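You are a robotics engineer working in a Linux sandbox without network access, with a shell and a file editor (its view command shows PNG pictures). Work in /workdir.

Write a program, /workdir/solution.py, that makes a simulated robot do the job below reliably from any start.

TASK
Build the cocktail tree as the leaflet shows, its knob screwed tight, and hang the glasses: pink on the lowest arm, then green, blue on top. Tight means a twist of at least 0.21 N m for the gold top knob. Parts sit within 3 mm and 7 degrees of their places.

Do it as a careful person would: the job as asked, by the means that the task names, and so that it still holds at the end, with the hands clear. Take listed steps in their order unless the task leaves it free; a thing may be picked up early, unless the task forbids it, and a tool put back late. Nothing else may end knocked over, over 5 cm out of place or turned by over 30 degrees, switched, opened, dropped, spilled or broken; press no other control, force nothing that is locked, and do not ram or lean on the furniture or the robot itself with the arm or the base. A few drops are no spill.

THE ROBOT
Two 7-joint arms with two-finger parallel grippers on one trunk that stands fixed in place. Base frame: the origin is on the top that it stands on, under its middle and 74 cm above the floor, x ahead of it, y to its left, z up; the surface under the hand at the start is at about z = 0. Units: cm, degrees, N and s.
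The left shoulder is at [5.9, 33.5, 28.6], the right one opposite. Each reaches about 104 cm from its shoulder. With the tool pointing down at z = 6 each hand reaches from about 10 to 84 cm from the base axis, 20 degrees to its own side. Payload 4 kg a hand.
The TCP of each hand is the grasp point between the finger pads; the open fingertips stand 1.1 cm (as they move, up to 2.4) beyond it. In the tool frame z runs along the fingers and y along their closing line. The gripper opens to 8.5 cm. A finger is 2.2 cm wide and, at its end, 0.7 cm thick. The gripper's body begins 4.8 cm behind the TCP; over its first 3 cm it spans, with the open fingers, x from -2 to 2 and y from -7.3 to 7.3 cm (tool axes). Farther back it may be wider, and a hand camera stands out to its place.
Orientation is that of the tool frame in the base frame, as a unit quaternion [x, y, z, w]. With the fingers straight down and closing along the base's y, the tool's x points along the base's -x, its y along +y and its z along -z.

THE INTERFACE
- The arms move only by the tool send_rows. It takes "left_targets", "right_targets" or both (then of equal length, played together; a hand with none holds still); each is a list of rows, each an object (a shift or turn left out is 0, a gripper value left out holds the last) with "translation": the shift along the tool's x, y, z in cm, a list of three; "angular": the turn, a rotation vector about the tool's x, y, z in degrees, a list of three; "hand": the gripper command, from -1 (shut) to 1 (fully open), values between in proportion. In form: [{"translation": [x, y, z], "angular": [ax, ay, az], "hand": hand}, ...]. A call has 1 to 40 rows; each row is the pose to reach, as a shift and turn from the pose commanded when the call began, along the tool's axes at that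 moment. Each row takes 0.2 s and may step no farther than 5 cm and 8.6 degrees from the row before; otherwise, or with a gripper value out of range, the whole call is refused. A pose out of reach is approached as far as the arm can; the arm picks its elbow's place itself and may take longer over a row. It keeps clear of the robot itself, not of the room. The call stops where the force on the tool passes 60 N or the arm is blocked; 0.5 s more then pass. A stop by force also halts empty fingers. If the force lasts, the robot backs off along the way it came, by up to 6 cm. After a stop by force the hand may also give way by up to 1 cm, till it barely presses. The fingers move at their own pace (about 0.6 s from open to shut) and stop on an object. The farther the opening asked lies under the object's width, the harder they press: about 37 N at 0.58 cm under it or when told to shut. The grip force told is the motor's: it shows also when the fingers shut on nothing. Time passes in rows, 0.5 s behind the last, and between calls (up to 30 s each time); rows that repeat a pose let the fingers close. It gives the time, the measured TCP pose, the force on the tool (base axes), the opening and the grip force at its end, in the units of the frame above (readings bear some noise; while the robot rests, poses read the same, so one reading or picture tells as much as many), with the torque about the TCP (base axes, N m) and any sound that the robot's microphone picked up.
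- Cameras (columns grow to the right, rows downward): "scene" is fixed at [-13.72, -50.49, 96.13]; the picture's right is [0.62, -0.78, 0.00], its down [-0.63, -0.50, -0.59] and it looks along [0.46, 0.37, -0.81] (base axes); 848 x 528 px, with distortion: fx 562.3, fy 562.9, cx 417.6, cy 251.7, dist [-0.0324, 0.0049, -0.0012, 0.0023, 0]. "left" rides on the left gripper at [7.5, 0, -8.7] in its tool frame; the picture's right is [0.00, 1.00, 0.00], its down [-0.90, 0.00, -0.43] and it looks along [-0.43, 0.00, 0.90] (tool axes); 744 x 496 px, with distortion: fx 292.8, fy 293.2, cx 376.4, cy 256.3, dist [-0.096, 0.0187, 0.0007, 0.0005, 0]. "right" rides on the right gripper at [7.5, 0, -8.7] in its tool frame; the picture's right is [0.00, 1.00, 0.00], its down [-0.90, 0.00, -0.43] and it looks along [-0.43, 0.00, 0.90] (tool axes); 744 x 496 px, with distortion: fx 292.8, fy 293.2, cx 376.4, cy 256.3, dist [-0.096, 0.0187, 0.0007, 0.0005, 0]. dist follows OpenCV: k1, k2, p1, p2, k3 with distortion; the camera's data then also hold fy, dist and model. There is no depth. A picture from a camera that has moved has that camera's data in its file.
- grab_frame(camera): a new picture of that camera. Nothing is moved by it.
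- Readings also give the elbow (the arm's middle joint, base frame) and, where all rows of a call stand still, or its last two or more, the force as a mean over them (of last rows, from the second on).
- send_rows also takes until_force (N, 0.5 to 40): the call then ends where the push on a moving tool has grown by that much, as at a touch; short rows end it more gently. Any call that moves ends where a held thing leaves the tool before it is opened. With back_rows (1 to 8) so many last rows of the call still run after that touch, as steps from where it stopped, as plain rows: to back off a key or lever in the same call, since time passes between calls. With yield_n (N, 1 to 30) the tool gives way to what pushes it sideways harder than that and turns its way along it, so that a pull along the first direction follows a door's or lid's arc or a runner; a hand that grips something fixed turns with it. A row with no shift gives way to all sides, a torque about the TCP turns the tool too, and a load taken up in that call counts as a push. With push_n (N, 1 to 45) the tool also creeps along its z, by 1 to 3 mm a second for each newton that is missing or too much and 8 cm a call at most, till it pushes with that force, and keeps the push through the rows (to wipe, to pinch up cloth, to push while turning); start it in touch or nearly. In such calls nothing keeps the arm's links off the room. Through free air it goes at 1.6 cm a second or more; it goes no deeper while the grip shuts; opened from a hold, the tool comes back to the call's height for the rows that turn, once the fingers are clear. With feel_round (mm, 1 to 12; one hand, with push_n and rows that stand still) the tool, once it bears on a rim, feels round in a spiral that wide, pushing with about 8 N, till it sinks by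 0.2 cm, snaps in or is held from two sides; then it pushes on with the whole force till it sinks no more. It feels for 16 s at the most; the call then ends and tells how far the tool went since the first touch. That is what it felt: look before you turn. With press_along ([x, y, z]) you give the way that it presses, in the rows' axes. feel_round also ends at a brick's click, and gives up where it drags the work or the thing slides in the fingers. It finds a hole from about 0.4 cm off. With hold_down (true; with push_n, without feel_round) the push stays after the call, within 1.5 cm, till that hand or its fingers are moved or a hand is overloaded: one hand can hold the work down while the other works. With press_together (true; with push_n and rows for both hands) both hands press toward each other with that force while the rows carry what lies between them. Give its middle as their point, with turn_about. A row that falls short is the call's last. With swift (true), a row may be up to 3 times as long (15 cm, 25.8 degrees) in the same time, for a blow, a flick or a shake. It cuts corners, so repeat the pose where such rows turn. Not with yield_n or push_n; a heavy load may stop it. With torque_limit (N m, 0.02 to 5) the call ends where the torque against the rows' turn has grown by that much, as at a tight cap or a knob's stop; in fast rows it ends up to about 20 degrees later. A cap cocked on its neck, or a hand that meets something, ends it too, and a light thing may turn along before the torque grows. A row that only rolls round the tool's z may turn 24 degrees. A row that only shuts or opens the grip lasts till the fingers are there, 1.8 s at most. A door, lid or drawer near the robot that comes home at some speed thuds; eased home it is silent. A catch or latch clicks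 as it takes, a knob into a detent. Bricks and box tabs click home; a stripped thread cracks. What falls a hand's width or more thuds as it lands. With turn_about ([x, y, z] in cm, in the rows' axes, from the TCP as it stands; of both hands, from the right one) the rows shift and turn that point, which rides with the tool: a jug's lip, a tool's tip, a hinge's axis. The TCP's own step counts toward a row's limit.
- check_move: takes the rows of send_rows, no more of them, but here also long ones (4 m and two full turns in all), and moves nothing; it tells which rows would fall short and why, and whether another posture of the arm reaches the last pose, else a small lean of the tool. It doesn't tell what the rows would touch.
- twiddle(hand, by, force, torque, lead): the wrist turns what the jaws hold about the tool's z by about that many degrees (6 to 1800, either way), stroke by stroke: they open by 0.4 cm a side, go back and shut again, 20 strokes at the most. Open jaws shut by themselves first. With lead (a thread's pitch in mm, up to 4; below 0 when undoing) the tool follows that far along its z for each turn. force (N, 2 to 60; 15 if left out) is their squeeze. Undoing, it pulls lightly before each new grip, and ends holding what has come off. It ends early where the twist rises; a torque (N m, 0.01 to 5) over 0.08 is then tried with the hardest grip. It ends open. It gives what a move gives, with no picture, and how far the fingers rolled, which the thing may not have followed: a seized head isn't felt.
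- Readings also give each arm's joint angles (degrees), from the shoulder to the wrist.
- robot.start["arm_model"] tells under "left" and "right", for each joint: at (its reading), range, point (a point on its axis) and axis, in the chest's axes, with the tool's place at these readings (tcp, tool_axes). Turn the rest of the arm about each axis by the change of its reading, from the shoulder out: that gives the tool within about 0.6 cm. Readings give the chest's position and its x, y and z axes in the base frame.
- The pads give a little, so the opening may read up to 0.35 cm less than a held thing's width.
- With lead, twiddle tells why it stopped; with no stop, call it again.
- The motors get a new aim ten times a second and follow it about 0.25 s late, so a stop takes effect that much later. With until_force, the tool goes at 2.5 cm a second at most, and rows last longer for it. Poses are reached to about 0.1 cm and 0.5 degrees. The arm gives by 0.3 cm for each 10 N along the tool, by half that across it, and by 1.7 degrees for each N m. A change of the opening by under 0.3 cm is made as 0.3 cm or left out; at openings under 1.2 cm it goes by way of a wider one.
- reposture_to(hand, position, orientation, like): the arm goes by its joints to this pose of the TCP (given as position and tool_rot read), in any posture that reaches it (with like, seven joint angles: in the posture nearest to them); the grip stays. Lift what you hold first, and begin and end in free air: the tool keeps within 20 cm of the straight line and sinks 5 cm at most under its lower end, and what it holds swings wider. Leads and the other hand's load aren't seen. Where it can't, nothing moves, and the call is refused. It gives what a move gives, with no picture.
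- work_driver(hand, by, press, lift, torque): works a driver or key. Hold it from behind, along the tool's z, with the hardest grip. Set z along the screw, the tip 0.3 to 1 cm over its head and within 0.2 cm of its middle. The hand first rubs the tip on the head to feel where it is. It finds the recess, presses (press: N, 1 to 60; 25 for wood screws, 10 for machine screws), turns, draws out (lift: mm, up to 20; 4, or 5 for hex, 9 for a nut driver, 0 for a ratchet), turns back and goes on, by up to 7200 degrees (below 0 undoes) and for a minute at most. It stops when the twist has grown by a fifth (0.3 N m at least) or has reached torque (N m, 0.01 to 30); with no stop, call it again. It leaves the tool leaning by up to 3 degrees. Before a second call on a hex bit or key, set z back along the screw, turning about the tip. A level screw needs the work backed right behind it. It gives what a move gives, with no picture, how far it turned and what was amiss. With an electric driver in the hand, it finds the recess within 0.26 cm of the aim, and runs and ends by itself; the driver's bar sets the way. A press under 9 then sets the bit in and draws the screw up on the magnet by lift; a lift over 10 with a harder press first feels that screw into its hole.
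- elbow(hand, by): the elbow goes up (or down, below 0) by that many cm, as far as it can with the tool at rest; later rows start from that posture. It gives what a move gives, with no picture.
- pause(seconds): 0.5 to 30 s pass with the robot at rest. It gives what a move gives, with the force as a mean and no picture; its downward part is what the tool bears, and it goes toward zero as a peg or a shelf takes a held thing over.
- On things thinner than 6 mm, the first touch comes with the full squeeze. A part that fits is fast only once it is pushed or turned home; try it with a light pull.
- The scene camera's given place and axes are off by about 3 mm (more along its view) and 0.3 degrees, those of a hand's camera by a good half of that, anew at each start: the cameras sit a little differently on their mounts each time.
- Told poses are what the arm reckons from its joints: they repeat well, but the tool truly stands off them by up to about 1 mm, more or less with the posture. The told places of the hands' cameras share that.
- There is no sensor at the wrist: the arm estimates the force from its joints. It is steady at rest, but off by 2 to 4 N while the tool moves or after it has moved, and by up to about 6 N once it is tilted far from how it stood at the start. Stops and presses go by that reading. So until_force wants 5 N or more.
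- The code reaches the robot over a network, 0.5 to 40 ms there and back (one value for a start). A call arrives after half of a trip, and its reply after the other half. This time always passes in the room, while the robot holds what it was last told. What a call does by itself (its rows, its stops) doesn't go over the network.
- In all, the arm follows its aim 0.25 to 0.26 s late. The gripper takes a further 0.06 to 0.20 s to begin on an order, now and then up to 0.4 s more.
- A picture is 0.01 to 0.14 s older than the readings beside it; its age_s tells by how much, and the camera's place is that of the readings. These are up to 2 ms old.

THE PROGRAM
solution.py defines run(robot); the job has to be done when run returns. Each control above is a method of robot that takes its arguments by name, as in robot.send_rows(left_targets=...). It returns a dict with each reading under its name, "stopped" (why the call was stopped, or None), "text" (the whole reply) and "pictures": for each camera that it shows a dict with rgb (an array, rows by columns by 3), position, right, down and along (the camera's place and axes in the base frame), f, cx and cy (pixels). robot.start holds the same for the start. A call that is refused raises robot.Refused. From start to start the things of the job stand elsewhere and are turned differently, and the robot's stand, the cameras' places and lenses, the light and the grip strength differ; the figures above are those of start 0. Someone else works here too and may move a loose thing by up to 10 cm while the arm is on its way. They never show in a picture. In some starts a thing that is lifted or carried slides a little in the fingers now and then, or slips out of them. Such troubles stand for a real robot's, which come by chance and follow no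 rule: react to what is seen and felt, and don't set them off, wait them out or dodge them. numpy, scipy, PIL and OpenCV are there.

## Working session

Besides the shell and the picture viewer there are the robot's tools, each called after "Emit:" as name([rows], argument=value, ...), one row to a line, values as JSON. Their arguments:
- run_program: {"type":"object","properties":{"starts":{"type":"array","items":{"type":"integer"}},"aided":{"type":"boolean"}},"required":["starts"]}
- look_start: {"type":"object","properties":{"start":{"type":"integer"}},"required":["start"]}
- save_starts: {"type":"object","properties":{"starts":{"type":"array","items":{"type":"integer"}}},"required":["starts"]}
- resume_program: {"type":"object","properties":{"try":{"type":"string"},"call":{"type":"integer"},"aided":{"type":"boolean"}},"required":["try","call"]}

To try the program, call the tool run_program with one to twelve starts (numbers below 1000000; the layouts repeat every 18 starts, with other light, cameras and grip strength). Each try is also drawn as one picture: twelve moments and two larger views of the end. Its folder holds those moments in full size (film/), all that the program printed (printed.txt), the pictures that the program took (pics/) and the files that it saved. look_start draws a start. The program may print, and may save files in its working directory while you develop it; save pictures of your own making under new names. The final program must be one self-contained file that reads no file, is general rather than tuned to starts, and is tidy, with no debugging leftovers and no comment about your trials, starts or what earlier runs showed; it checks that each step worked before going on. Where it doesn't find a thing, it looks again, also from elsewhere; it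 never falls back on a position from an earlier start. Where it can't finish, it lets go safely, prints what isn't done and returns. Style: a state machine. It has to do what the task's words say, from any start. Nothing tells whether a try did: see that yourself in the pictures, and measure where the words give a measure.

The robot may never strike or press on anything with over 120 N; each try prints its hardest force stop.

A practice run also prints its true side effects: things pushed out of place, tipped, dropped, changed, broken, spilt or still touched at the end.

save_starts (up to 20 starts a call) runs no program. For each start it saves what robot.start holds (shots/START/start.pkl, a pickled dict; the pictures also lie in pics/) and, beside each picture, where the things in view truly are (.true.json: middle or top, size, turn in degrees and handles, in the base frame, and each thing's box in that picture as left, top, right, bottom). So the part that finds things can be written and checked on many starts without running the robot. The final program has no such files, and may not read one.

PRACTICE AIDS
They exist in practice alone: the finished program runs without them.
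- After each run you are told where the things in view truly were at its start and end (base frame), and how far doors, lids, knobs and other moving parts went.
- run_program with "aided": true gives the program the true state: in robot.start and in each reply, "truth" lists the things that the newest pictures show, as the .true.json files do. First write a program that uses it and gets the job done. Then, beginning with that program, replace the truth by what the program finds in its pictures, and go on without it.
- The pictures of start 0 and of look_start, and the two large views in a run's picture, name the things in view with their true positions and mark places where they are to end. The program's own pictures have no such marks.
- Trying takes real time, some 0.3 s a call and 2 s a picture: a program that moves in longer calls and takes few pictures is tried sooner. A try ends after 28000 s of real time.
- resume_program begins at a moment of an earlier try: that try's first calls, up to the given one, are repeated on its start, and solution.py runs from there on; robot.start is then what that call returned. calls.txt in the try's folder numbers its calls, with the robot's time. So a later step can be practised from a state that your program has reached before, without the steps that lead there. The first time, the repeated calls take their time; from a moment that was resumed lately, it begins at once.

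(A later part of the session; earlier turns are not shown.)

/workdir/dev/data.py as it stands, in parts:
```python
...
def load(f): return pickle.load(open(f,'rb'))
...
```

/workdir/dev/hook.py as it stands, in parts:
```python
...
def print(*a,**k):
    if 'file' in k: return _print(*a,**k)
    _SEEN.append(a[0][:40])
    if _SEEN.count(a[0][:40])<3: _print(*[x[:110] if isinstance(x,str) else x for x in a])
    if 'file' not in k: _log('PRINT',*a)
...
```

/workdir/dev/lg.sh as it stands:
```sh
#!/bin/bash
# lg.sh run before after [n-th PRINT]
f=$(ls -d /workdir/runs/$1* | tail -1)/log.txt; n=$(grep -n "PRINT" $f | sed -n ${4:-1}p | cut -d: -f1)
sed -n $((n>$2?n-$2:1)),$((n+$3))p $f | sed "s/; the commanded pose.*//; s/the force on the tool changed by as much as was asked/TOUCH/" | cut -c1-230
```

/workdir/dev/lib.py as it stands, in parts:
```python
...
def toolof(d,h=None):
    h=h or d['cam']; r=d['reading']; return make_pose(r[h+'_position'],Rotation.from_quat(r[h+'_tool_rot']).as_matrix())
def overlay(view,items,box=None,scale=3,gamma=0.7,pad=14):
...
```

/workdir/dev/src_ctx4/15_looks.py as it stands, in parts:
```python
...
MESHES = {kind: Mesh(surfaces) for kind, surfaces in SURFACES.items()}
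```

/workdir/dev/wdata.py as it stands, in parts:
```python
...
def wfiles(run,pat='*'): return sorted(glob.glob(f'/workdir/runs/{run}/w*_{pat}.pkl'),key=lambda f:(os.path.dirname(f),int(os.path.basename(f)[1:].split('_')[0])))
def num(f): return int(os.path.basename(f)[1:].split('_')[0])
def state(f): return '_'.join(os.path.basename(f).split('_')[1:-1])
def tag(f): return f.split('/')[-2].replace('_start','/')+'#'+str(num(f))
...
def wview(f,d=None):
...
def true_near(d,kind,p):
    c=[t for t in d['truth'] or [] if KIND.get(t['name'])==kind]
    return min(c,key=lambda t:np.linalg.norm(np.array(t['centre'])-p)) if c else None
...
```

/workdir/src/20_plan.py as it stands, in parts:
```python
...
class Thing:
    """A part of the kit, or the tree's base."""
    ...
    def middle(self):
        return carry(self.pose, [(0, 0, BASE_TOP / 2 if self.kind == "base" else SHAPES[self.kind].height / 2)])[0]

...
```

Emit:
run_program(starts=[3,4,6,8,10,11,12,13,14,15,16,17], aided=true)

```text
start 3: the program ran to its end; ended at 726 s after 377 calls; force stops 0; side effects: none; picture: runs/019_start3/film.png
truly, at the start (base frame, cm): tree base middle [24.7, -7.7, 10.3], turned 94.0 degrees; gold tree arm middle [19.9, 13.6, 0.6], turned -108.0 degrees; pink tasting glass middle [39.1, -21.6, 3.3], turned -117.0 degrees; pink tasting glass middle [52.2, -20.3, 3.3], turned 179.0 degrees; short black spacer middle [53.7, -28.6, 2.3], turned -67.0 degrees; gold tree arm middle [32.9, 16.2, 0.6], turned -86.0 degrees; green tasting glass middle [10.8, -43.0, 3.3], turned -137.0 degrees; green tasting glass middle [33.5, -45.2, 3.3], turned -32.0 degrees; short black spacer middle [44.5, -6.2, 2.3], turned -105.0 degrees; gold tree arm middle [41.8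, 17.8, 0.6], turned -91.0 degrees; blue tasting glass middle [29.4, -35.0, 3.3], turned -140.0 degrees; blue tasting glass middle [27.5, -22.8, 3.3], turned -29.0 degrees; gold top knob middle [41.5, -36.5, 2.2], turned 80.0 degrees; leaflet middle [57.7, 18.8, 13.3], turned -86.0 degrees
truly, at the end (base frame, cm): tree base middle [24.7, -7.8, 10.3], turned 94.0 degrees; short black spacer middle [24.7, -7.8, 4.6], turned -96.0 degrees; gold tree arm middle [24.7, -7.8, 7.5], turned 154.0 degrees; pink tasting glass middle [32.4, -11.6, 8.6], turned -113.0 degrees; pink tasting glass middle [16.9, -4.0, 8.6], turned 48.0 degrees; short black spacer middle [24.6, -7.8, 16.0], turned -19.0 degrees; gold tree arm middle [24.7, -7.8, 13.2], turned -146.0 degrees; green tasting glass middle [17.6, -12.4, 14.3], turned 93.0 degrees; green tasting glass middle [31.9, -3.1, 14.3], turned -12.0 degrees; short black spacer middle [24.7, -7.8, 10.3], turned -117.0 degrees; gold tree arm middle [24.7, -7.8, 18.9], turned 93.0 degrees; blue tasting glass middle [25.1, -16.3, 20.0], turned -136.0 degrees; blue tasting glass middle [24.2, 0.7, 20.0], turned -56.0 degrees; gold top knob middle [24.7, -7.8, 21.6], turned 140.0 degrees
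The tree is built, its knob is tight and the glasses hang.

start 4: the program ran to its end; ended at 722 s after 387 calls; force stops 0; side effects: none; picture: runs/019_start4/film.png
truly, at the start (base frame, cm): tree base middle [36.6, 22.9, 10.3], turned 101.0 degrees; short black spacer middle [38.2, 6.6, 2.3], turned 79.0 degrees; gold tree arm middle [17.1, 52.3, 0.6], turned 108.0 degrees; pink tasting glass middle [19.5, 32.7, 3.3], turned 18.0 degrees; pink tasting glass middle [32.0, -6.6, 3.3], turned 53.0 degrees; short black spacer middle [42.7, -7.9, 2.3], turned -113.0 degrees; gold tree arm middle [30.4, 47.9, 0.6], turned -82.0 degrees; green tasting glass middle [12.8, 13.4, 3.3], turned 149.0 degrees; green tasting glass middle [18.6, -3.2, 3.3], turned 35.0 degrees; short black spacer middle [43.6, 5.0, 2.3], turned -129.0 degrees; gold tree arm middle [41.8, 46.5, 0.6], turned 90.0 degrees; blue tasting glass middle [43.7, -27.3, 3.3], turned 93.0 degrees; blue tasting glass middle [18.8, -15.0, 3.3], turned 175.0 degrees; gold top knob middle [27.2, -16.4, 2.2], turned -94.0 degrees; leaflet middle [58.9, 57.6, 13.3], turned -89.0 degrees
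truly, at the end (base frame, cm): tree base middle [36.6, 22.9, 10.3], turned 101.0 degrees; short black spacer middle [36.6, 22.9, 4.6], turned 134.0 degrees; gold tree arm middle [36.6, 22.9, 18.9], turned -20.0 degrees; pink tasting glass middle [30.2, 17.4, 8.6], turned -167.0 degrees; pink tasting glass middle [43.0, 28.5, 8.6], turned 108.0 degrees; short black spacer middle [36.5, 22.9, 16.0], turned -102.0 degrees; gold tree arm middle [36.6, 22.9, 13.2], turned 100.0 degrees; green tasting glass middle [37.9, 14.4, 14.3], turned 83.0 degrees; green tasting glass middle [35.1, 31.4, 14.3], turned 165.0 degrees; short black spacer middle [36.5, 22.9, 10.3], turned -135.0 degrees; gold tree arm middle [36.6, 22.9, 7.5], turned 40.0 degrees; blue tasting glass middle [44.7, 20.0, 20.0], turned 87.0 degrees; blue tasting glass middle [28.6, 25.9, 20.0], turned -38.0 degrees; gold top knob middle [36.6, 22.9, 21.6], turned -103.0 degrees
The tree is built, its knob is tight and the glasses hang.

start 6: the program ran to its end; ended at 879 s after 446 calls; force stops 0; side effects: none; picture: runs/019_start6/film.png
truly, at the start (base frame, cm): tree base middle [19.4, -2.6, 10.3], turned -171.0 degrees; short black spacer middle [49.3, -13.0, 2.3], turned 48.0 degrees; gold tree arm middle [18.1, 20.3, 0.6], turned -74.0 degrees; pink tasting glass middle [26.0, -18.4, 3.3], turned 15.0 degrees; pink tasting glass middle [22.4, -36.1, 3.3], turned 77.0 degrees; short black spacer middle [54.5, -50.9, 2.3], turned 145.0 degrees; gold tree arm middle [31.8, 20.6, 0.6], turned -87.0 degrees; green tasting glass middle [5.1, -19.9, 3.3], turned -170.0 degrees; green tasting glass middle [43.9, -42.9, 3.3], turned 7.0 degrees; gold tree arm middle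 [41.5, 26.6, 0.6], turned 101.0 degrees; blue tasting glass middle [34.3, -41.8, 3.3], turned -21.0 degrees; blue tasting glass middle [47.4, -21.8, 3.3], turned 106.0 degrees; gold top knob middle [40.6, -29.4, 2.2], turned -79.0 degrees; leaflet middle [59.5, 23.9, 13.3], turned -90.0 degrees
truly, at the end (base frame, cm): tree base middle [19.4, -2.6, 10.3], turned -171.0 degrees; short black spacer middle [19.4, -2.7, 4.6], turned -131.0 degrees; gold tree arm middle [19.4, -2.6, 7.5], turned 70.0 degrees; pink tasting glass middle [22.5, 5.3, 8.6], turned 116.0 degrees; pink tasting glass middle [16.4, -10.6, 8.6], turned -79.0 degrees; short black spacer middle [19.4, -2.6, 10.3], turned 49.0 degrees; gold tree arm middle [19.4, -2.6, 18.9], turned -171.0 degrees; green tasting glass middle [24.7, -9.2, 14.3], turned -10.0 degrees; green tasting glass middle [14.2, 4.0, 14.3], turned 178.0 degrees; short black spacer middle [19.3, -2.6, 16.0], turned -179.0 degrees; gold tree arm middle [19.4, -2.6, 13.2], turned 129.0 degrees; blue tasting glass middle [27.8, -1.3, 20.0], turned -27.0 degrees; blue tasting glass middle [11.0, -4.0, 20.0], turned 132.0 degrees; gold top knob middle [19.4, -2.6, 21.6], turned 14.0 degrees
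A part is no longer where it was.
The tree is built, its knob is tight and the glasses hang.

start 8: the program ran to its end; ended at 919 s after 482 calls; force stops 0; side effects: none; picture: runs/019_start8/film.png
truly, at the start (base frame, cm): tree base middle [48.3, -16.7, 10.3], turned -85.0 degrees; short black spacer middle [32.4, -3.8, 2.3], turned 101.0 degrees; gold tree arm middle [12.7, 13.9, 0.6], turned 76.0 degrees; pink tasting glass middle [25.2, -5.0, 3.3], turned 4.0 degrees; pink tasting glass middle [10.0, -6.2, 3.3], turned -89.0 degrees; short black spacer middle [45.6, -39.5, 2.3], turned 39.0 degrees; gold tree arm middle [23.6, 14.0, 0.6], turned 83.0 degrees; green tasting glass middle [29.4, -32.3, 3.3], turned 41.0 degrees; green tasting glass middle [18.4, -45.6, 3.3], turned 75.0 degrees; short black spacer middle [30.0, -17.8, 2.3], turned 126.0 degrees; gold tree arm middle [34.8, 17.4, 0.6], turned -93.0 degrees; blue tasting glass middle [14.7, -26.1, 3.3], turned 74.0 degrees; blue tasting glass middle [60.1, -38.5, 3.3], turned 86.0 degrees; gold top knob middle [39.2, -32.2, 2.2], turned 141.0 degrees; leaflet middle [58.7, 22.0, 13.3], turned -93.0 degrees
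truly, at the end (base frame, cm): tree base middle [48.3, -16.7, 10.3], turned -85.0 degrees; short black spacer middle [48.3, -16.8, 10.3], turned 151.0 degrees; gold tree arm middle [48.3, -16.7, 18.9], turned 34.0 degrees; pink tasting glass middle [47.7, -8.1, 8.6], turned -117.0 degrees; pink tasting glass middle [49.1, -25.1, 8.6], turned -175.0 degrees; short black spacer middle [48.3, -16.6, 16.0], turned 43.0 degrees; gold tree arm middle [48.3, -16.7, 7.5], turned 94.0 degrees; green tasting glass middle [40.6, -12.9, 14.3], turned -150.0 degrees; green tasting glass middle [56.1, -20.3, 14.3], turned 34.0 degrees; short black spacer middle [48.4, -16.7, 4.6], turned -170.0 degrees; gold tree arm middle [48.3, -16.6, 13.2], turned 155.0 degrees; blue tasting glass middle [55.4, -12.0, 20.0], turned 139.0 degrees; blue tasting glass middle [41.3, -21.6, 20.0], turned 108.0 degrees; gold top knob middle [48.3, -16.7, 21.6], turned 124.0 degrees
Setback: the right hand was stopped: stopped in row 2 (right hand): the held thing left the tool; the commande
A part is no longer where it was.
Setback: the pink does not go down to its seat.
Setback: the left arm was stopped on its way: stopped (left hand): the held thing left the tool; the commanded
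The tree is built, its knob is tight and the glasses hang.

start 10: the program ran to its end; ended at 758 s after 392 calls; force stops 0; side effects: none; picture: runs/019_start10/film.png
truly, at the start (base frame, cm): tree base middle [17.5, -16.8, 10.3], turned -12.0 degrees; short black spacer middle [41.8, -39.4, 2.3], turned -69.0 degrees; gold tree arm middle [18.2, 6.9, 0.6], turned -123.0 degrees; pink tasting glass middle [19.8, -31.6, 3.3], turned -153.0 degrees; pink tasting glass middle [33.2, -38.7, 3.3], turned -112.0 degrees; short black spacer middle [12.9, -42.8, 2.3], turned -44.0 degrees; gold tree arm middle [32.6, 7.3, 0.6], turned -81.0 degrees; green tasting glass middle [39.4, -69.0, 3.3], turned 136.0 degrees; green tasting glass middle [20.2, -65.0, 3.3], turned -156.0 degrees; short black spacer middle [35.6, -26.5, 2.3], turned -128.0 degrees; gold tree arm middle [43.0, 6.2, 0.6], turned 84.0 degrees; blue tasting glass middle [51.1, -53.6, 3.3], turned -109.0 degrees; blue tasting glass middle [41.5, -12.3, 3.3], turned -160.0 degrees; gold top knob middle [43.7, -33.0, 2.2], turned -22.0 degrees; leaflet middle [58.4, 12.5, 13.3], turned -91.0 degrees
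truly, at the end (base frame, cm): tree base middle [17.5, -16.8, 10.3], turned -12.0 degrees; short black spacer middle [17.6, -16.8, 16.0], turned -141.0 degrees; gold tree arm middle [17.5, -16.8, 7.5], turned 168.0 degrees; pink tasting glass middle [26.0, -18.5, 8.6], turned -165.0 degrees; pink tasting glass middle [9.1, -15.0, 8.6], turned -4.0 degrees; short black spacer middle [17.6, -16.8, 10.3], turned -11.0 degrees; gold tree arm middle [17.5, -16.8, 13.2], turned -132.0 degrees; green tasting glass middle [23.3, -10.4, 14.3], turned 124.0 degrees; green tasting glass middle [11.9, -23.1, 14.3], turned -90.0 degrees; short black spacer middle [17.5, -16.8, 4.6], turned 130.0 degrees; gold tree arm middle [17.5, -16.8, 18.9], turned 108.0 degrees; blue tasting glass middle [14.8, -8.6, 20.0], turned -76.0 degrees; blue tasting glass middle [20.2, -24.9, 20.0], turned 157.0 degrees; gold top knob middle [17.5, -16.8, 21.6], turned 5.0 degrees
The tree is built, its knob is tight and the glasses hang.

start 11: the program ran to its end; ended at 880 s after 542 calls; force stops 0; side effects: none; picture: runs/019_start11/film.png
truly, at the start (base frame, cm): tree base middle [35.4, -24.3, 10.3], turned 50.0 degrees; short black spacer middle [38.9, -40.3, 2.3], turned -107.0 degrees; gold tree arm middle [11.5, 13.1, 0.6], turned -18.0 degrees; pink tasting glass middle [57.3, -20.8, 3.3], turned -125.0 degrees; short black spacer middle [49.9, -55.9, 2.3], turned 174.0 degrees; gold tree arm middle [30.8, 7.8, 0.6], turned -86.0 degrees; green tasting glass middle [15.2, -29.0, 3.3], turned 8.0 degrees; green tasting glass middle [34.6, -50.9, 3.3], turned 30.0 degrees; short black spacer middle [20.2, -41.9, 2.3], turned -137.0 degrees; gold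 tree arm middle [41.0, 7.9, 0.6], turned -84.0 degrees; blue tasting glass middle [49.0, -46.7, 3.3], turned -129.0 degrees; blue tasting glass middle [56.0, -32.2, 3.3], turned -111.0 degrees; gold top knob middle [13.8, -59.9, 2.2], turned -81.0 degrees; leaflet middle [58.9, 13.0, 13.3], turned -90.0 degrees
truly, at the end (base frame, cm): tree base middle [35.4, -24.3, 10.3], turned 50.0 degrees; short black spacer middle [35.4, -24.4, 4.6], turned -71.0 degrees; gold tree arm middle [35.5, -24.3, 18.9], turned 49.0 degrees; pink tasting glass middle [38.3, -32.5, 8.6], turned -94.0 degrees; pink tasting glass middle [32.6, -16.2, 8.6], turned 104.0 degrees; short black spacer middle [35.4, -24.3, 16.0], turned -121.0 degrees; gold tree arm middle [35.5, -24.3, 7.5], turned -71.0 degrees; green tasting glass middle [15.2, -29.0, 3.3], turned 8.0 degrees; green tasting glass middle [27.0, -22.6, 14.3], turned -146.0 degrees; short black spacer middle [35.5, -24.4, 10.3], turned -133.0 degrees; gold tree arm middle [35.4, -24.3, 13.2], turned -11.0 degrees; blue tasting glass middle [49.0, -46.7, 3.3], turned -129.0 degrees; blue tasting glass middle [56.0, -32.2, 3.3], turned -111.0 degrees; gold top knob middle [35.4, -24.3, 21.6], turned -46.0 degrees
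Setback: the right hand was stopped: the move fell short.
Setback: the right hand was stopped: the move fell short.
Not done: fit a green, fit a blue, fit a blue

start 12: the program ran to its end; ended at 989 s after 534 calls; force stops 0; side effects: none; picture: runs/019_start12/film.png
truly, at the start (base frame, cm): tree base middle [36.5, 23.9, 10.3], turned 7.0 degrees; short black spacer middle [28.3, -2.6, 2.3], turned 164.0 degrees; gold tree arm middle [14.7, 58.6, 0.6], turned -142.0 degrees; pink tasting glass middle [17.0, 38.5, 3.3], turned -138.0 degrees; pink tasting glass middle [30.4, 5.1, 3.3], turned 61.0 degrees; short black spacer middle [53.2, 1.5, 2.3], turned 169.0 degrees; gold tree arm middle [30.1, 49.3, 0.6], turned -90.0 degrees; green tasting glass middle [22.0, 28.8, 3.3], turned 30.0 degrees; green tasting glass middle [26.8, -11.0, 3.3], turned 17.0 degrees; short black spacer middle [58.7, 20.1, 2.3], turned -151.0 degrees; gold tree arm middle [37.9, 49.9, 0.6], turned -91.0 degrees; blue tasting glass middle [15.3, -5.5, 3.3], turned -175.0 degrees; blue tasting glass middle [50.4, 15.0, 3.3], turned 83.0 degrees; gold top knob middle [18.4, -20.5, 2.2], turned 123.0 degrees; leaflet middle [57.4, 52.0, 13.3], turned -89.0 degrees
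truly, at the end (base frame, cm): tree base middle [36.5, 23.9, 10.3], turned 7.0 degrees; short black spacer middle [36.5, 24.0, 10.3], turned 155.0 degrees; gold tree arm middle [36.5, 23.9, 7.5], turned -113.0 degrees; pink tasting glass middle [33.3, 16.1, 8.6], turned 65.0 degrees; pink tasting glass middle [39.8, 31.7, 8.6], turned 173.0 degrees; short black spacer middle [36.5, 23.9, 4.6], turned -155.0 degrees; gold tree arm middle [36.5, 23.9, 18.9], turned -171.0 degrees; green tasting glass middle [41.7, 17.1, 14.3], turned 67.0 degrees; green tasting glass middle [31.4, 30.8, 14.3], turned -93.0 degrees; short black spacer middle [36.5, 24.0, 16.0], turned -129.0 degrees; gold tree arm middle [36.5, 23.9, 13.2], turned 127.0 degrees; blue tasting glass middle [44.9, 25.1, 20.0], turned -121.0 degrees; blue tasting glass middle [28.0, 22.5, 20.0], turned 166.0 degrees; gold top knob middle [36.5, 23.9, 21.6], turned 110.0 degrees
The spacer is no longer under the hand.
A part is no longer where it was.
Setback: the left hand was stopped: stopped in row 2 (left hand): the held thing left the tool; the commanded 
The tree is built, its knob is tight and the glasses hang.

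start 13: the program ran to its end; ended at 775 s after 400 calls; force stops 0; side effects: none; picture: runs/019_start13/film.png
truly, at the start (base frame, cm): tree base middle [30.3, 5.3, 10.3], turned 55.0 degrees; short black spacer middle [52.7, -28.7, 2.3], turned 86.0 degrees; gold tree arm middle [15.6, 23.2, 0.6], turned -176.0 degrees; pink tasting glass middle [9.7, -4.5, 3.3], turned 2.0 degrees; pink tasting glass middle [50.8, -20.6, 3.3], turned 114.0 degrees; short black spacer middle [24.9, -36.9, 2.3], turned -74.0 degrees; gold tree arm middle [32.8, 28.5, 0.6], turned -88.0 degrees; green tasting glass middle [52.9, -5.1, 3.3], turned 28.0 degrees; short black spacer middle [52.2, -13.6, 2.3], turned -97.0 degrees; gold tree arm middle [41.4, 29.6, 0.6], turned -84.0 degrees; blue tasting glass middle [31.5, -25.3, 3.3], turned 28.0 degrees; blue tasting glass middle [39.1, -47.4, 3.3], turned -154.0 degrees; gold top knob middle [21.2, -45.4, 2.2], turned -15.0 degrees; leaflet middle [57.0, 31.2, 13.3], turned -90.0 degrees
truly, at the end (base frame, cm): tree base middle [30.3, 5.3, 10.3], turned 55.0 degrees; gold tree arm middle [30.3, 5.3, 7.5], turned 115.0 degrees; pink tasting glass middle [34.0, -2.5, 8.6], turned -18.0 degrees; pink tasting glass middle [26.8, 13.1, 8.6], turned 154.0 degrees; gold tree arm middle [30.3, 5.3, 13.2], turned -5.0 degrees; green tasting glass middle [38.9, 4.5, 14.3], turned 141.0 degrees; green tasting glass middle [21.9, 6.0, 14.3], turned -112.0 degrees; gold tree arm middle [30.4, 5.3, 18.9], turned -125.0 degrees; blue tasting glass middle [25.5, -1.7, 20.0], turned 52.0 degrees; blue tasting glass middle [35.3, 12.3, 20.0], turned 155.0 degrees; gold top knob middle [30.3, 5.3, 21.6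], turned 7.0 degrees
The tree is built, its knob is tight and the glasses hang.

start 14: the program ran to its end; ended at 775 s after 417 calls; force stops 0; side effects: none; picture: runs/019_start14/film.png
truly, at the start (base frame, cm): tree base middle [41.6, 10.0, 10.3], turned 33.0 degrees; short black spacer middle [43.7, -6.8, 2.3], turned -55.0 degrees; gold tree arm middle [23.0, 47.2, 0.6], turned 143.0 degrees; pink tasting glass middle [21.3, 6.6, 3.3], turned -114.0 degrees; pink tasting glass middle [32.6, -8.2, 3.3], turned -80.0 degrees; short black spacer middle [38.1, -31.4, 2.3], turned 99.0 degrees; gold tree arm middle [10.9, 21.7, 0.6], turned 171.0 degrees; green tasting glass middle [9.8, -6.9, 3.3], turned 42.0 degrees; green tasting glass middle [47.7, -13.7, 3.3], turned -167.0 degrees; short black spacer middle [11.3, 7.0, 2.3], turned 129.0 degrees; gold tree arm middle [41.0, 50.1, 0.6], turned -92.0 degrees; blue tasting glass middle [22.5, -19.1, 3.3], turned -129.0 degrees; blue tasting glass middle [33.9, -19.4, 3.3], turned 76.0 degrees; gold top knob middle [56.0, -20.6, 2.2], turned -129.0 degrees; leaflet middle [59.3, 43.4, 13.3], turned -91.0 degrees
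truly, at the end (base frame, cm): tree base middle [41.7, 10.0, 10.3], turned 32.0 degrees; short black spacer middle [41.7, 10.0, 4.6], turned -24.0 degrees; gold tree arm middle [41.6, 10.0, 13.2], turned 152.0 degrees; pink tasting glass middle [42.1, 1.3, 8.6], turned -8.0 degrees; pink tasting glass middle [41.4, 18.3, 8.6], turned 118.0 degrees; short black spacer middle [41.6, 9.9, 10.3], turned 116.0 degrees; gold tree arm middle [41.7, 10.0, 18.9], turned 32.0 degrees; green tasting glass middle [49.1, 5.8, 14.3], turned 46.0 degrees; green tasting glass middle [34.1, 13.9, 14.3], turned -120.0 degrees; short black spacer middle [41.7, 9.9, 16.0], turned 72.0 degrees; gold tree arm middle [41.7, 9.9, 7.5], turned -87.0 degrees; blue tasting glass middle [34.3, 5.5, 20.0], turned -82.0 degrees; blue tasting glass middle [48.9, 14.4, 20.0], turned 138.0 degrees; gold top knob middle [41.7, 10.0, 21.6], turned -79.0 degrees
The arm is no longer under the hand.
The tree is built, its knob is tight and the glasses hang.

start 15: the program ran to its end; ended at 743 s after 399 calls; force stops 0; side effects: none; picture: runs/019_start15/film.png
truly, at the start (base frame, cm): tree base middle [26.5, -2.0, 10.3], turned -90.0 degrees; short black spacer middle [22.0, -50.5, 2.3], turned -134.0 degrees; gold tree arm middle [7.5, 16.5, 0.6], turned 53.0 degrees; pink tasting glass middle [39.5, -4.4, 3.3], turned 155.0 degrees; pink tasting glass middle [37.8, -22.8, 3.3], turned 107.0 degrees; short black spacer middle [12.9, -8.2, 2.3], turned 117.0 degrees; gold tree arm middle [22.9, 18.8, 0.6], turned -79.0 degrees; green tasting glass middle [7.3, -21.3, 3.3], turned 140.0 degrees; green tasting glass middle [29.3, -36.1, 3.3], turned -100.0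 degrees; short black spacer middle [56.8, -24.0, 2.3], turned 109.0 degrees; gold tree arm middle [34.8, 27.1, 0.6], turned -80.0 degrees; blue tasting glass middle [19.4, -33.6, 3.3], turned -116.0 degrees; blue tasting glass middle [17.4, -15.9, 3.3], turned -152.0 degrees; gold top knob middle [42.1, -35.6, 2.2], turned 163.0 degrees; leaflet middle [53.5, 25.9, 13.3], turned -90.0 degrees
truly, at the end (base frame, cm): tree base middle [26.5, -2.0, 10.3], turned -90.0 degrees; short black spacer middle [26.5, -1.9, 16.0], turned -165.0 degrees; gold tree arm middle [26.5, -2.0, 18.9], turned -30.0 degrees; pink tasting glass middle [33.9, 2.4, 8.6], turned -114.0 degrees; pink tasting glass middle [19.3, -6.2, 8.6], turned -75.0 degrees; short black spacer middle [26.5, -2.0, 4.6], turned -177.0 degrees; gold tree arm middle [26.5, -2.0, 13.2], turned -90.0 degrees; green tasting glass middle [26.5, -10.3, 14.3], turned -55.0 degrees; green tasting glass middle [26.4, 6.5, 14.3], turned -164.0 degrees; short black spacer middle [26.6, -2.0, 10.3], turned 169.0 degrees; gold tree arm middle [26.5, -2.0, 7.5], turned -150.0 degrees; blue tasting glass middle [33.7, -6.2, 20.0], turned -116.0 degrees; blue tasting glass middle [19.2, 2.4, 20.0], turned -152.0 degrees; gold top knob middle [26.5, -2.0, 21.6], turned 139.0 degrees
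The tree is built, its knob is tight and the glasses hang.

start 16: the program ran to its end; ended at 730 s after 386 calls; force stops 0; side effects: none; picture: runs/019_start16/film.png
truly, at the start (base frame, cm): tree base middle [33.5, -6.3, 10.3], turned -125.0 degrees; short black spacer middle [46.2, -39.0, 2.3], turned -23.0 degrees; gold tree arm middle [9.7, 17.6, 0.6], turned -12.0 degrees; pink tasting glass middle [56.6, -7.2, 3.3], turned -163.0 degrees; pink tasting glass middle [53.7, -40.8, 3.3], turned 27.0 degrees; short black spacer middle [17.0, -51.8, 2.3], turned 107.0 degrees; gold tree arm middle [30.5, 23.6, 0.6], turned -94.0 degrees; green tasting glass middle [16.8, -36.8, 3.3], turned 14.0 degrees; green tasting glass middle [34.1, -36.8, 3.3], turned -131.0 degrees; short black spacer middle [40.0, -22.9, 2.3], turned 83.0 degrees; gold tree arm middle [40.0, 19.0, 0.6], turned -93.0 degrees; blue tasting glass middle [13.3, -10.3, 3.3], turned -149.0 degrees; blue tasting glass middle [49.4, -20.9, 3.3], turned 179.0 degrees; gold top knob middle [29.8, -27.1, 2.2], turned -104.0 degrees; leaflet middle [58.3, 20.5, 13.3], turned -90.0 degrees
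truly, at the end (base frame, cm): tree base middle [33.5, -6.3, 10.3], turned -125.0 degrees; short black spacer middle [33.5, -6.4, 16.0], turned 62.0 degrees; gold tree arm middle [33.5, -6.3, 7.5], turned -66.0 degrees; pink tasting glass middle [37.0, -14.2, 8.6], turned -139.0 degrees; pink tasting glass middle [30.2, 1.4, 8.6], turned -128.0 degrees; short black spacer middle [33.5, -6.4, 10.3], turned 87.0 degrees; gold tree arm middle [33.6, -6.3, 18.9], turned -126.0 degrees; green tasting glass middle [41.9, -7.2, 14.3], turned -22.0 degrees; green tasting glass middle [25.2, -5.5, 14.3], turned 74.0 degrees; short black spacer middle [33.5, -6.3, 4.6], turned 93.0 degrees; gold tree arm middle [33.5, -6.4, 13.2], turned -6.0 degrees; blue tasting glass middle [38.6, 0.4, 20.0], turned -49.0 degrees; blue tasting glass middle [28.4, -13.1, 20.0], turned -172.0 degrees; gold top knob middle [33.5, -6.3, 21.6], turned -150.0 degrees
The tree is built, its knob is tight and the glasses hang.

start 17: the program ran to its end; ended at 726 s after 386 calls; force stops 0; side effects: none; picture: runs/019_start17/film.png
truly, at the start (base frame, cm): tree base middle [29.5, 29.6, 10.3], turned -169.0 degrees; short black spacer middle [23.2, -10.0, 2.3], turned -3.0 degrees; gold tree arm middle [8.7, 60.0, 0.6], turned -46.0 degrees; pink tasting glass middle [40.9, 6.7, 3.3], turned -54.0 degrees; pink tasting glass middle [12.3, 43.4, 3.3], turned -54.0 degrees; short black spacer middle [16.4, -0.2, 2.3], turned -59.0 degrees; gold tree arm middle [27.3, 53.0, 0.6], turned -106.0 degrees; green tasting glass middle [43.2, -3.1, 3.3], turned -85.0 degrees; green tasting glass middle [7.6, 8.0, 3.3], turned 77.0 degrees; short black spacer middle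 [29.7, -11.5, 2.3], turned -37.0 degrees; gold tree arm middle [43.5, 45.5, 0.6], turned -96.0 degrees; blue tasting glass middle [31.5, -4.6, 3.3], turned 178.0 degrees; blue tasting glass middle [54.7, 26.4, 3.3], turned -111.0 degrees; gold top knob middle [49.9, 15.7, 2.2], turned 125.0 degrees; leaflet middle [59.4, 60.2, 13.3], turned -89.0 degrees
truly, at the end (base frame, cm): tree base middle [29.5, 29.6, 10.3], turned -169.0 degrees; short black spacer middle [29.5, 29.5, 10.3], turned 83.0 degrees; gold tree arm middle [29.4, 29.6, 18.9], turned -169.0 degrees; pink tasting glass middle [32.3, 37.5, 8.6], turned -43.0 degrees; pink tasting glass middle [26.8, 21.5, 8.6], turned 138.0 degrees; short black spacer middle [29.5, 29.5, 4.6], turned -138.0 degrees; gold tree arm middle [29.5, 29.6, 13.2], turned 131.0 degrees; green tasting glass middle [23.9, 36.0, 14.3], turned 121.0 degrees; green tasting glass middle [35.1, 23.2, 14.3], turned -33.0 degrees; short black spacer middle [29.5, 29.6, 16.0], turned 19.0 degrees; gold tree arm middle [29.5, 29.5, 7.5], turned -109.0 degrees; blue tasting glass middle [37.8, 31.1, 20.0], turned -96.0 degrees; blue tasting glass middle [21.1, 28.0, 20.0], turned -54.0 degrees; gold top knob middle [29.5, 29.6, 21.6], turned 100.0 degrees
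The tree is built, its knob is tight and the glasses hang.
```

```bash
cd /workdir; dev/lg.sh 019_start11 8 24 1 | cut -c1-190; echo; echo ---8; dev/lg.sh 019_start8 14 1 3 | cut -c1-250;  dev/lg.sh 019_start8 7 12 4 | cut -c1-200
```

```text
 622.9   #307 in_place green True err [-0.03 -0.16 -0.  ] yaw -146.0 tilt 0
 622.9 == choose green right cpu 48
 622.9 == approach green right cpu 48
 626.5   #309 at right [ 15.01 -19.54  18.53] tilt -45 cost 5.0
 626.5   #310 relocate True green [ 15.23 -29.25   0.  ] moved 0.36 [0.98] [1.] err [ 0.03 -0.25  0.  ] yaw 8.0 tilt 0
 629.0   #313 relocate True green [ 15.18 -29.3    0.  ] moved 0.07 [0.96 1.  ] [1. 1.] err [-0.02 -0.3   0.  ] yaw 8.0 tilt 0
 629.0 == grip green right cpu 49
 629.8  #314 send_rows right [ 15.21 -28.04   8.18] left [0.03 0.83 1.65] F [-0.1, 0.1, 0.6] gap 8.05 
 629.8 PRINT Setback: the right hand was stopped: the move fell short.
 629.8 == recover green right cpu 49
 632.3 == search green right cpu 49
 632.3   missing [] hunches [] loose []
 632.3 == measure_tree green right cpu 49
 641.1   #321 at left [ 31.53 -17.82  35.2 ] tilt 0 cost 1.1
 642.7   tree True [ 35.49 -24.12   0.  ] -10.9 err [0.09 0.18 0.05] yaw 50.0 tilt 0
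 642.7 == choose green left cpu 50
 646.1 == approach green left cpu 50
 655.4   #331 at right [ 15.18 -19.87  18.53] tilt -45 cost 5.9
 655.4   #332 relocate True green [ 15.27 -29.25   0.  ] moved 0.11 [0.99] [1.] err [ 0.07 -0.25  0.  ] yaw 8.0 tilt 0
 657.9   #335 relocate True green [ 15.19 -29.31   0.  ] moved 0.10 [0.96 1.  ] [1. 1.] err [-0.01 -0.31  0.  ] yaw 8.0 tilt 0
 657.9 == grip green right cpu 51
 658.7  #336 send_rows right [ 15.23 -28.06   8.23] left [0.04 0.82 1.7 ] F [-0.8, -0.1, 1.0] gap 8.05 
 658.7 PRINT Setback: the right hand was stopped: the move fell short.
 658.7 == recover green right cpu 51
 661.1 == search green right cpu 51
 661.1   missing [] hunches [] loose []
 661.1 == measure_tree green right cpu 51
 662.5  #341 send_rows right [ 15.29 -19.76  18.57] left [ 0.06 -0.    0.04] F [0.4, -1.8, 0.2] gap 8.51 
 665.6   #342 at right [ 28.99 -20.37  35.2 ] tilt 0 cost 1.0
 667.2   tree True [ 35.29 -24.21   0.  ] -10.9 err [-0.11  0.09  0.05] yaw 50.0 tilt 0
 667.2 == choose green right cpu 51
 670.6 == approach green right cpu 52
 672.8  #350 send_rows right [ 28.96 -20.37  35.19] left [-0.03  0.   -0.01] F [-0.4, 0.1, 0.2] gap 8.05 

---8
 629.3  #291 send_rows left [25.47 -5.4   6.65] left [ 0.02 -0.03  0.02] F [-2.4, -1.5, -0.2] gap 5.64 
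 629.3 == carry pink left cpu 54
 640.1   #296 at left [47.66 -7.97 26.93] tilt -30 cost 3.2
 640.1 == align pink left cpu 54
 640.1   follow True arm [0.2  0.24 0.  ] 0.9 yaw 95.5 err [0.27 0.19 0.  ] yaw 94.0 tilt 0
 641.7   follow True arm [0.04 0.11 0.  ] 0.5 yaw 95.9 err [0.32 0.3  0.  ] yaw 94.0 tilt 0
 643.1 == insert pink left cpu 54
 645.7  #302 send_rows left [47.74 -7.63 13.94] left [ 0.09 -0.01  2.11] F [-0.5, -1.9, 2.4] gap 5.6 ['stopped in row 10 (left hand): TOUCH']
 647.0  #303 send_rows left [47.71 -7.62 13.94] left [-0.03  0.01  2.11] F [0.0, -2.3, 2.0] gap 5.6 ['stopped in row 4 (left hand): TOUCH']
 664.1  #304 send_rows left [47.55 -7.88 13.89] left  F [8.1, -0.6, 7.8] gap 5.6 ['the left tool went since the first touch: [-0.2, -0.21, -0.01]']
 665.3  #305 send_rows left [47.56 -7.8  13.85] left [0.01 0.08 2.02] F [0.9, -2.0, 1.8] gap 5.6 ['stopped in row 3 (left hand): TOUCH']
 682.4  #306 send_rows left [47.68 -8.31 14.03] left  F [3.7, 3.6, 6.7] gap 5.6 ['the left tool went since the first touch: [0.11, -0.43, 0.18]']
 683.7  #307 send_rows left [47.67 -8.29 14.02] left [-0.01  0.02  2.19] F [1.2, -2.3, 1.4] gap 5.6 ['stopped in row 4 (left hand): TOUCH']
 685.6  #308 send_rows left [47.72 -8.25 16.  ] left [0.04 0.06 0.05] F [1.1, -0.6, -1.3] gap 5.6 
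 685.6 PRINT Setback: the pink does not go down to its seat.
 685.6 == recover pink left cpu 54
 682.4  #306 send_rows left [47.68 -8.31 14.03] left  F [3.7, 3.6, 6.7] gap 5.6 ['the left tool went since the first touch: [0.11, -0.43, 0.18]']
 683.7  #307 send_rows left [47.67 -8.29 14.02] left [-0.01  0.02  2.19] F [1.2, -2.3, 1.4] gap 5.6 ['stopped in row 4 (left hand): TOUCH']
 685.6  #308 send_rows left [47.72 -8.25 16.  ] left [0.04 0.06 0.05] F [1.1, -0.6, -1.3] gap 5.6 
 685.6 PRINT Setback: the pink does not go down to its seat.
 685.6 == recover pink left cpu 54
 687.6 == set_down pink left cpu 54
 692.3  #312 reposture_to left [25.18 -6.83 17.65] left [-0.04  0.    0.02] F [-2.0, -3.8, -1.6] gap 0.0 ['stopped (left hand): the held thing left the tool']
 692.3 PRINT Setback: the left arm was stopped on its way: stopped (left hand): the held thing left the tool
 692.3 == recover pink left cpu 54
 694.0  #313 send_rows left [25.2  -6.87 17.68] left [ 0.02 -0.04  0.03] F [-2.2, -3.9, -1.7] gap 8.08 
 694.0 == search pink left cpu 54
 694.0   missing [] hunches [] loose []
 694.0 == measure_tree pink left cpu 56
 702.9  #318 send_rows right [ 46.65 -32.8   92.18] left [-0.    0.04 -0.02] F [0.5, 0.4, -1.5] gap 8.52 
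 706.6   #319 at right [ 41.88 -13.    35.2 ] tilt 0 cost 1.2
 708.2   tree True [ 48.45 -16.62   0.  ] -25.7 err [0.15 0.08 0.05] yaw -85.0 tilt 0
 708.2 == choose pink right cpu 57
 711.6 == approach pink right cpu 57
 717.2  #327 send_rows right [ 41.82 -13.02  35.18] left [-0.06 -0.02 -0.02] F [2.0, 1.8, -0.2] gap 8.04 
 720.2   #328 at right [24.85 -7.24 17.63] tilt -30 cost 0.9
```

```bash
cd /workdir && sed -n '/^ 61[0-9].*approach pink/,/^ 629.3 == carry/p;' runs/019_start8/log.txt | tail -9 | cut -c1-170; cd dev && cat > v3.py <<'EOF'
from wdata import *
fs=[f for f in wfiles('019_start8') if 289<=num(f)<=316]
ims=[]
for f in fs:
    v,s,d=wview(f); 
    if d['cam']=='scene': continue
    T=toolof(d); P=T@d['hold']; m=Thing('pink',P).middle(); t=true_near(d,'pink',m)
    print(tag(f),state(f),d['held'],m.round(2),t and (t['centre'],t['tilt']))
    if state(f)=='align': ims.append(overlay(v,[(MESHES['pink'],P)]+[(MESHES['arm'],x.pose) for x in s.bench.fitted if x.kind=='arm'][:1],box=(180,60,560,440),scale=1.6))
cv2.imwrite('/workdir/pics/p8.png',np.hstack(ims))
EOF
python3 v3.py
```

```text
019/8#290 grip None [25.38 -5.08  3.28] ([25.2, -5.0, 3.3], 0)
019/8#297 align pink [47.66 -8.29 23.65] ([47.5, -8.5, 21.7], 2)
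019/8#299 align pink [47.78 -7.96 12.55] ([47.7, -8.2, 10.6], 2)
019/8#314 recover None [25.   -7.08 14.35] ([24.4, -7.5, 3.3], 0)
```

View /workdir/pics/p8.png

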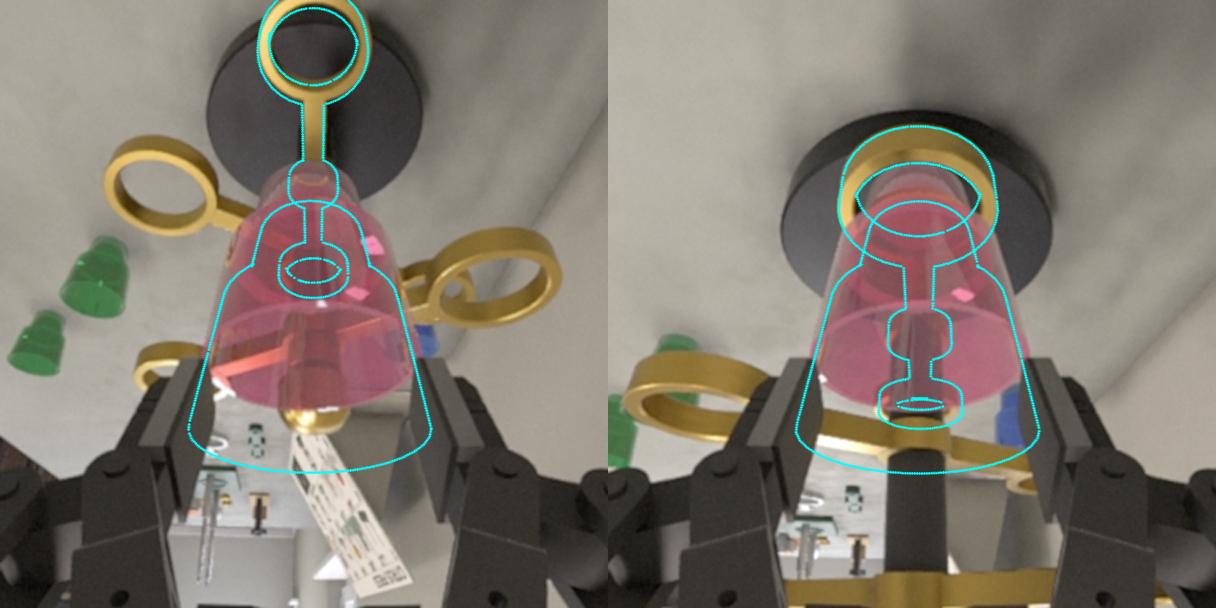

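```bash
cd /workdir/dev && cat > v4.py <<'EOF'
from wdata import *
rows=[]
for run in sorted(glob.glob('/workdir/runs/019_*')):
    run=os.path.basename(run); out=[]
    for f in wfiles(run,'align_*'):
        d=load(f)
        if not d['held']: continue
        m=Thing(d['held'],toolof(d)@d['hold']).middle(); t=true_near(d,d['held'],m)
        e=np.array(t['centre'])-m
        if abs(e[2])>0.3 or t['tilt']>2 or np.hypot(*e[:2])>0.5: out.append(f"{tag(f)} {d['held']} {e.round(2)} tilt {t['tilt']}")
    print(run,out)
EOF
python3 v4.py; grep -h "left the tool" ../runs/01[3-9]*/log.txt | grep "#" | cut -c1-130; grep -c "first touch" ../runs/019*/log.txt
```

```text
019_start10 []
019_start11 ['019/11#37 spacer [-0.05  0.63  0.09] tilt 0', '019/11#39 spacer [-0.02  0.81  0.13] tilt 0']
019_start12 []
019_start13 []
019_start14 []
019_start15 ['019/15#159 spacer [ 0.18 -0.31  0.05] tilt 3', '019/15#185 arm [-0.05 -0.1  -0.08] tilt 3', '019/15#209 knob [ 0.06  0.01 -0.31] tilt 0', '019/15#211 knob [ 0.01  0.01 -0.36] tilt 0']
019_start16 []
019_start17 []
019_start3 []
019_start4 []
019_start6 ['019/6#115 arm [-0.09 -0.06 -0.46] tilt 4']
019_start8 ['019/8#297 pink [-0.16 -0.21 -1.95] tilt 2', '019/8#299 pink [-0.08 -0.24 -1.95] tilt 2']
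 180.5  #114 send_rows right [14.61 21.85  6.34] left [-0.01  0.01 -0.02] F [-0.5, 1.2, 2.1] gap 0.0 ['stopped in row 2 (right han
 106.4  #63 send_rows right [30.43 12.36  9.98] left [0.02 0.   0.03] F [0.2, -0.3, -1.3] gap 0.0 ['stopped in row 2 (right hand):
 320.1  #230 send_rows right [ 41.44 -36.65  11.42] left [-0.02  0.03 -3.52] F [0.7, 0.1, 0.1] gap 0.0 ['stopped in row 1 (right h
 199.4  #128 send_rows left [19.8  54.84  9.95] left [0.   0.01 0.01] F [-0.2, -0.2, -0.4] gap 0.0 ['stopped in row 2 (left hand):
 451.8  #282 send_rows left [30.17 54.04  6.37] left [ 0.02  0.02 -0.01] F [-0.4, -0.4, 0.6] gap 0.0 ['stopped in row 2 (left hand
 210.2  #124 send_rows right [34.74 12.7  13.93] left [ 0.01 -0.01  0.05] F [0.7, -0.8, -2.1] gap 0.0 ['heard: thud', 'stopped in 
 692.3  #312 reposture_to left [25.18 -6.83 17.65] left [-0.04  0.    0.02] F [-2.0, -3.8, -1.6] gap 0.0 ['stopped (left hand): th
../runs/019_start10/log.txt:1
../runs/019_start11/log.txt:2
../runs/019_start12/log.txt:0
../runs/019_start13/log.txt:0
../runs/019_start14/log.txt:0
../runs/019_start15/log.txt:0
../runs/019_start16/log.txt:0
../runs/019_start17/log.txt:0
../runs/019_start3/log.txt:0
../runs/019_start4/log.txt:0
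../runs/019_start6/log.txt:1
../runs/019_start8/log.txt:2
```

```bash
cd /workdir && sed -n '/#2[0-9] relocate.*spacer/,/== release/p' runs/019_start11/log.txt | head -22 | cut -c1-170; cat > solution.py <<'EOF'
import numpy as np
from scipy.spatial.transform import Rotation
def run(robot):
    H='right'; s=robot.start; R=Rotation.from_quat(s[H+'_tool_rot']).as_matrix(); p=np.array(s[H+'_position'])
    print(p,s[H+'_joint angles'],s[H+'_elbow'])
    g=np.array([15.18,-28.87,6.53]); b=(p-g)*[1,1,0]/9
    pts=[g+[0,0,3.5]+7*b,g+[0,0,1.5],g]
    r=robot.check_move(right_targets=[{'translation':(R.T@(q-p)).tolist()} for q in pts]); print(r['text'][:900]); print([k for k in r])
EOF
```

```text
  63.0   #25 relocate True spacer [ 38.69 -40.52   0.  ] moved 0.32 [0.96] [1.] err [-0.21 -0.22 -0.05] yaw -107.0 tilt 0
  64.9   #28 relocate True spacer [ 38.69 -40.52   0.  ] moved 0.00 [0.96 0.98] [1. 1.] err [-0.21 -0.22 -0.05] yaw -107.0 tilt 0
  64.9 == grip spacer right cpu 27
  66.9  #29 send_rows right [ 39.06 -39.79   3.64] left [-0.06 -0.01 -0.01] F [-0.6, -0.1, 0.8] gap 4.6 
  66.9   #30 relocate True spacer [ 38.61 -40.7    0.  ] moved 0.20 [1.] [1.] err [-0.29 -0.4  -0.05] yaw -107.0 tilt 0
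  68.5  #31 send_rows right [ 39.07 -39.79   3.66] left [-0.05 -0.01  0.01] F [-0.6, -0.1, 1.2] gap 2.39 
  68.5 == carry spacer right cpu 27
  74.5   #36 at right [ 35.54 -23.48  28.85] tilt -45 cost 2.0
  74.5 == align spacer right cpu 27
  74.5   follow True base [-0.32 -0.11  0.  ] 0.0 yaw -10.1 err [-0.11 -0.13  0.05] yaw 50.0 tilt 0
  75.4   follow True base [0.02 0.11 0.  ] 0.0 yaw -10.1 err [-0.09 -0.02  0.05] yaw 50.0 tilt 0
  76.9 == insert spacer right cpu 27
  78.9  #42 send_rows right [ 35.21 -23.58  24.17] left [-0.05 -0.04  2.83] F [-1.1, -0.1, 1.6] gap 2.39 ['stopped in row 7 (right hand): TOUCH']
  79.9  #43 send_rows right [ 35.21 -23.56  24.16] left [0.   0.02 4.19] F [-1.2, -0.1, 1.2] gap 2.39 ['stopped in row 3 (right hand): TOUCH']
  84.9  #44 send_rows right [ 35.13 -23.81  22.82] left  F [0.0, -0.6, 2.0] gap 2.39 ['the right tool went since the first touch: [-0.09, -0.27, -1.32]', 'stopped in row 
  85.9  #45 send_rows right [ 35.13 -23.81  22.82] left [0.  0.  4.2] F [0.1, -0.7, 1.5] gap 2.39 ['stopped in row 3 (right hand): TOUCH']
  95.8  #46 send_rows right [ 35.38 -24.26  14.84] left  F [0.0, -0.7, -0.1] gap 2.39 ['the right tool went since the first touch: [0.25, -0.45, -7.98]']
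  99.1  #47 send_rows right [ 35.37 -24.26  10.68] left [-0.01  0.    0.04] F [2.7, -3.0, 2.3] gap 2.39 
 102.4  #48 send_rows right [ 35.38 -24.26   6.48] left [0.01 0.   0.  ] F [2.3, -1.9, 1.1] gap 2.39 
 103.3  #49 send_rows right [ 35.37 -24.25   5.96] left [-0.01  0.01  0.01] F [2.3, -1.4, 1.5] gap 2.39 
 103.3 == release spacer right cpu 27
```

Emit:
resume_program(try="019_start11", call=309)

```text
start 11: the program ran to its end; ended at 616 s after 1 calls; force stops 0; side effects: none; picture: runs/020_start11/film.png
truly, at the start (base frame, cm): tree base middle [35.4, -24.3, 10.3], turned 50.0 degrees; short black spacer middle [38.9, -40.3, 2.3], turned -107.0 degrees; gold tree arm middle [11.5, 13.1, 0.6], turned -18.0 degrees; pink tasting glass middle [57.3, -20.8, 3.3], turned -125.0 degrees; short black spacer middle [49.9, -55.9, 2.3], turned 174.0 degrees; gold tree arm middle [30.8, 7.8, 0.6], turned -86.0 degrees; green tasting glass middle [15.2, -29.0, 3.3], turned 8.0 degrees; green tasting glass middle [34.6, -50.9, 3.3], turned 30.0 degrees; short black spacer middle [20.2, -41.9, 2.3], turned -137.0 degrees; gold tree arm middle [41.0, 7.9, 0.6], turned -84.0 degrees; blue tasting glass middle [49.0, -46.7, 3.3], turned -129.0 degrees; blue tasting glass middle [56.0, -32.2, 3.3], turned -111.0 degrees; gold top knob middle [13.8, -59.9, 2.2], turned -81.0 degrees; leaflet middle [58.9, 13.0, 13.3], turned -90.0 degrees
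truly, at the end (base frame, cm): tree base middle [35.4, -24.3, 10.3], turned 50.0 degrees; short black spacer middle [35.4, -24.4, 4.6], turned -71.0 degrees; gold tree arm middle [35.4, -24.3, 18.9], turned 49.0 degrees; pink tasting glass middle [38.3, -32.4, 8.6], turned -93.0 degrees; pink tasting glass middle [32.5, -16.2, 8.6], turned 104.0 degrees; short black spacer middle [35.4, -24.2, 16.0], turned -122.0 degrees; gold tree arm middle [35.4, -24.3, 7.5], turned -71.0 degrees; green tasting glass middle [15.2, -29.0, 3.3], turned 8.0 degrees; green tasting glass middle [27.0, -22.6, 14.3], turned -146.0 degrees; short black spacer middle [35.5, -24.4, 10.3], turned -133.0 degrees; gold tree arm middle [35.4, -24.3, 13.2], turned -11.0 degrees; blue tasting glass middle [49.0, -46.7, 3.3], turned -129.0 degrees; blue tasting glass middle [56.0, -32.2, 3.3], turned -111.0 degrees; gold top knob middle [35.4, -24.3, 21.6], turned -40.0 degrees
[ 15.   -19.54  18.46] [70.9, 26.7, -6.2, 119.0, 11.8, 79.2, 5.7] [12.69, -15.42, 66.19]
right hand would fall short: row 2, 3 (row 2: the arm would meet the robot's body; short by 0.9 cm and 0.0 degrees; no clear posture reaches the last pose from here; it does with the tool turned by [0.0, 21.0, -21.0] degrees about the base axes)
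['stopped', 'text', 'right hand would fall short', 'pictures']
```

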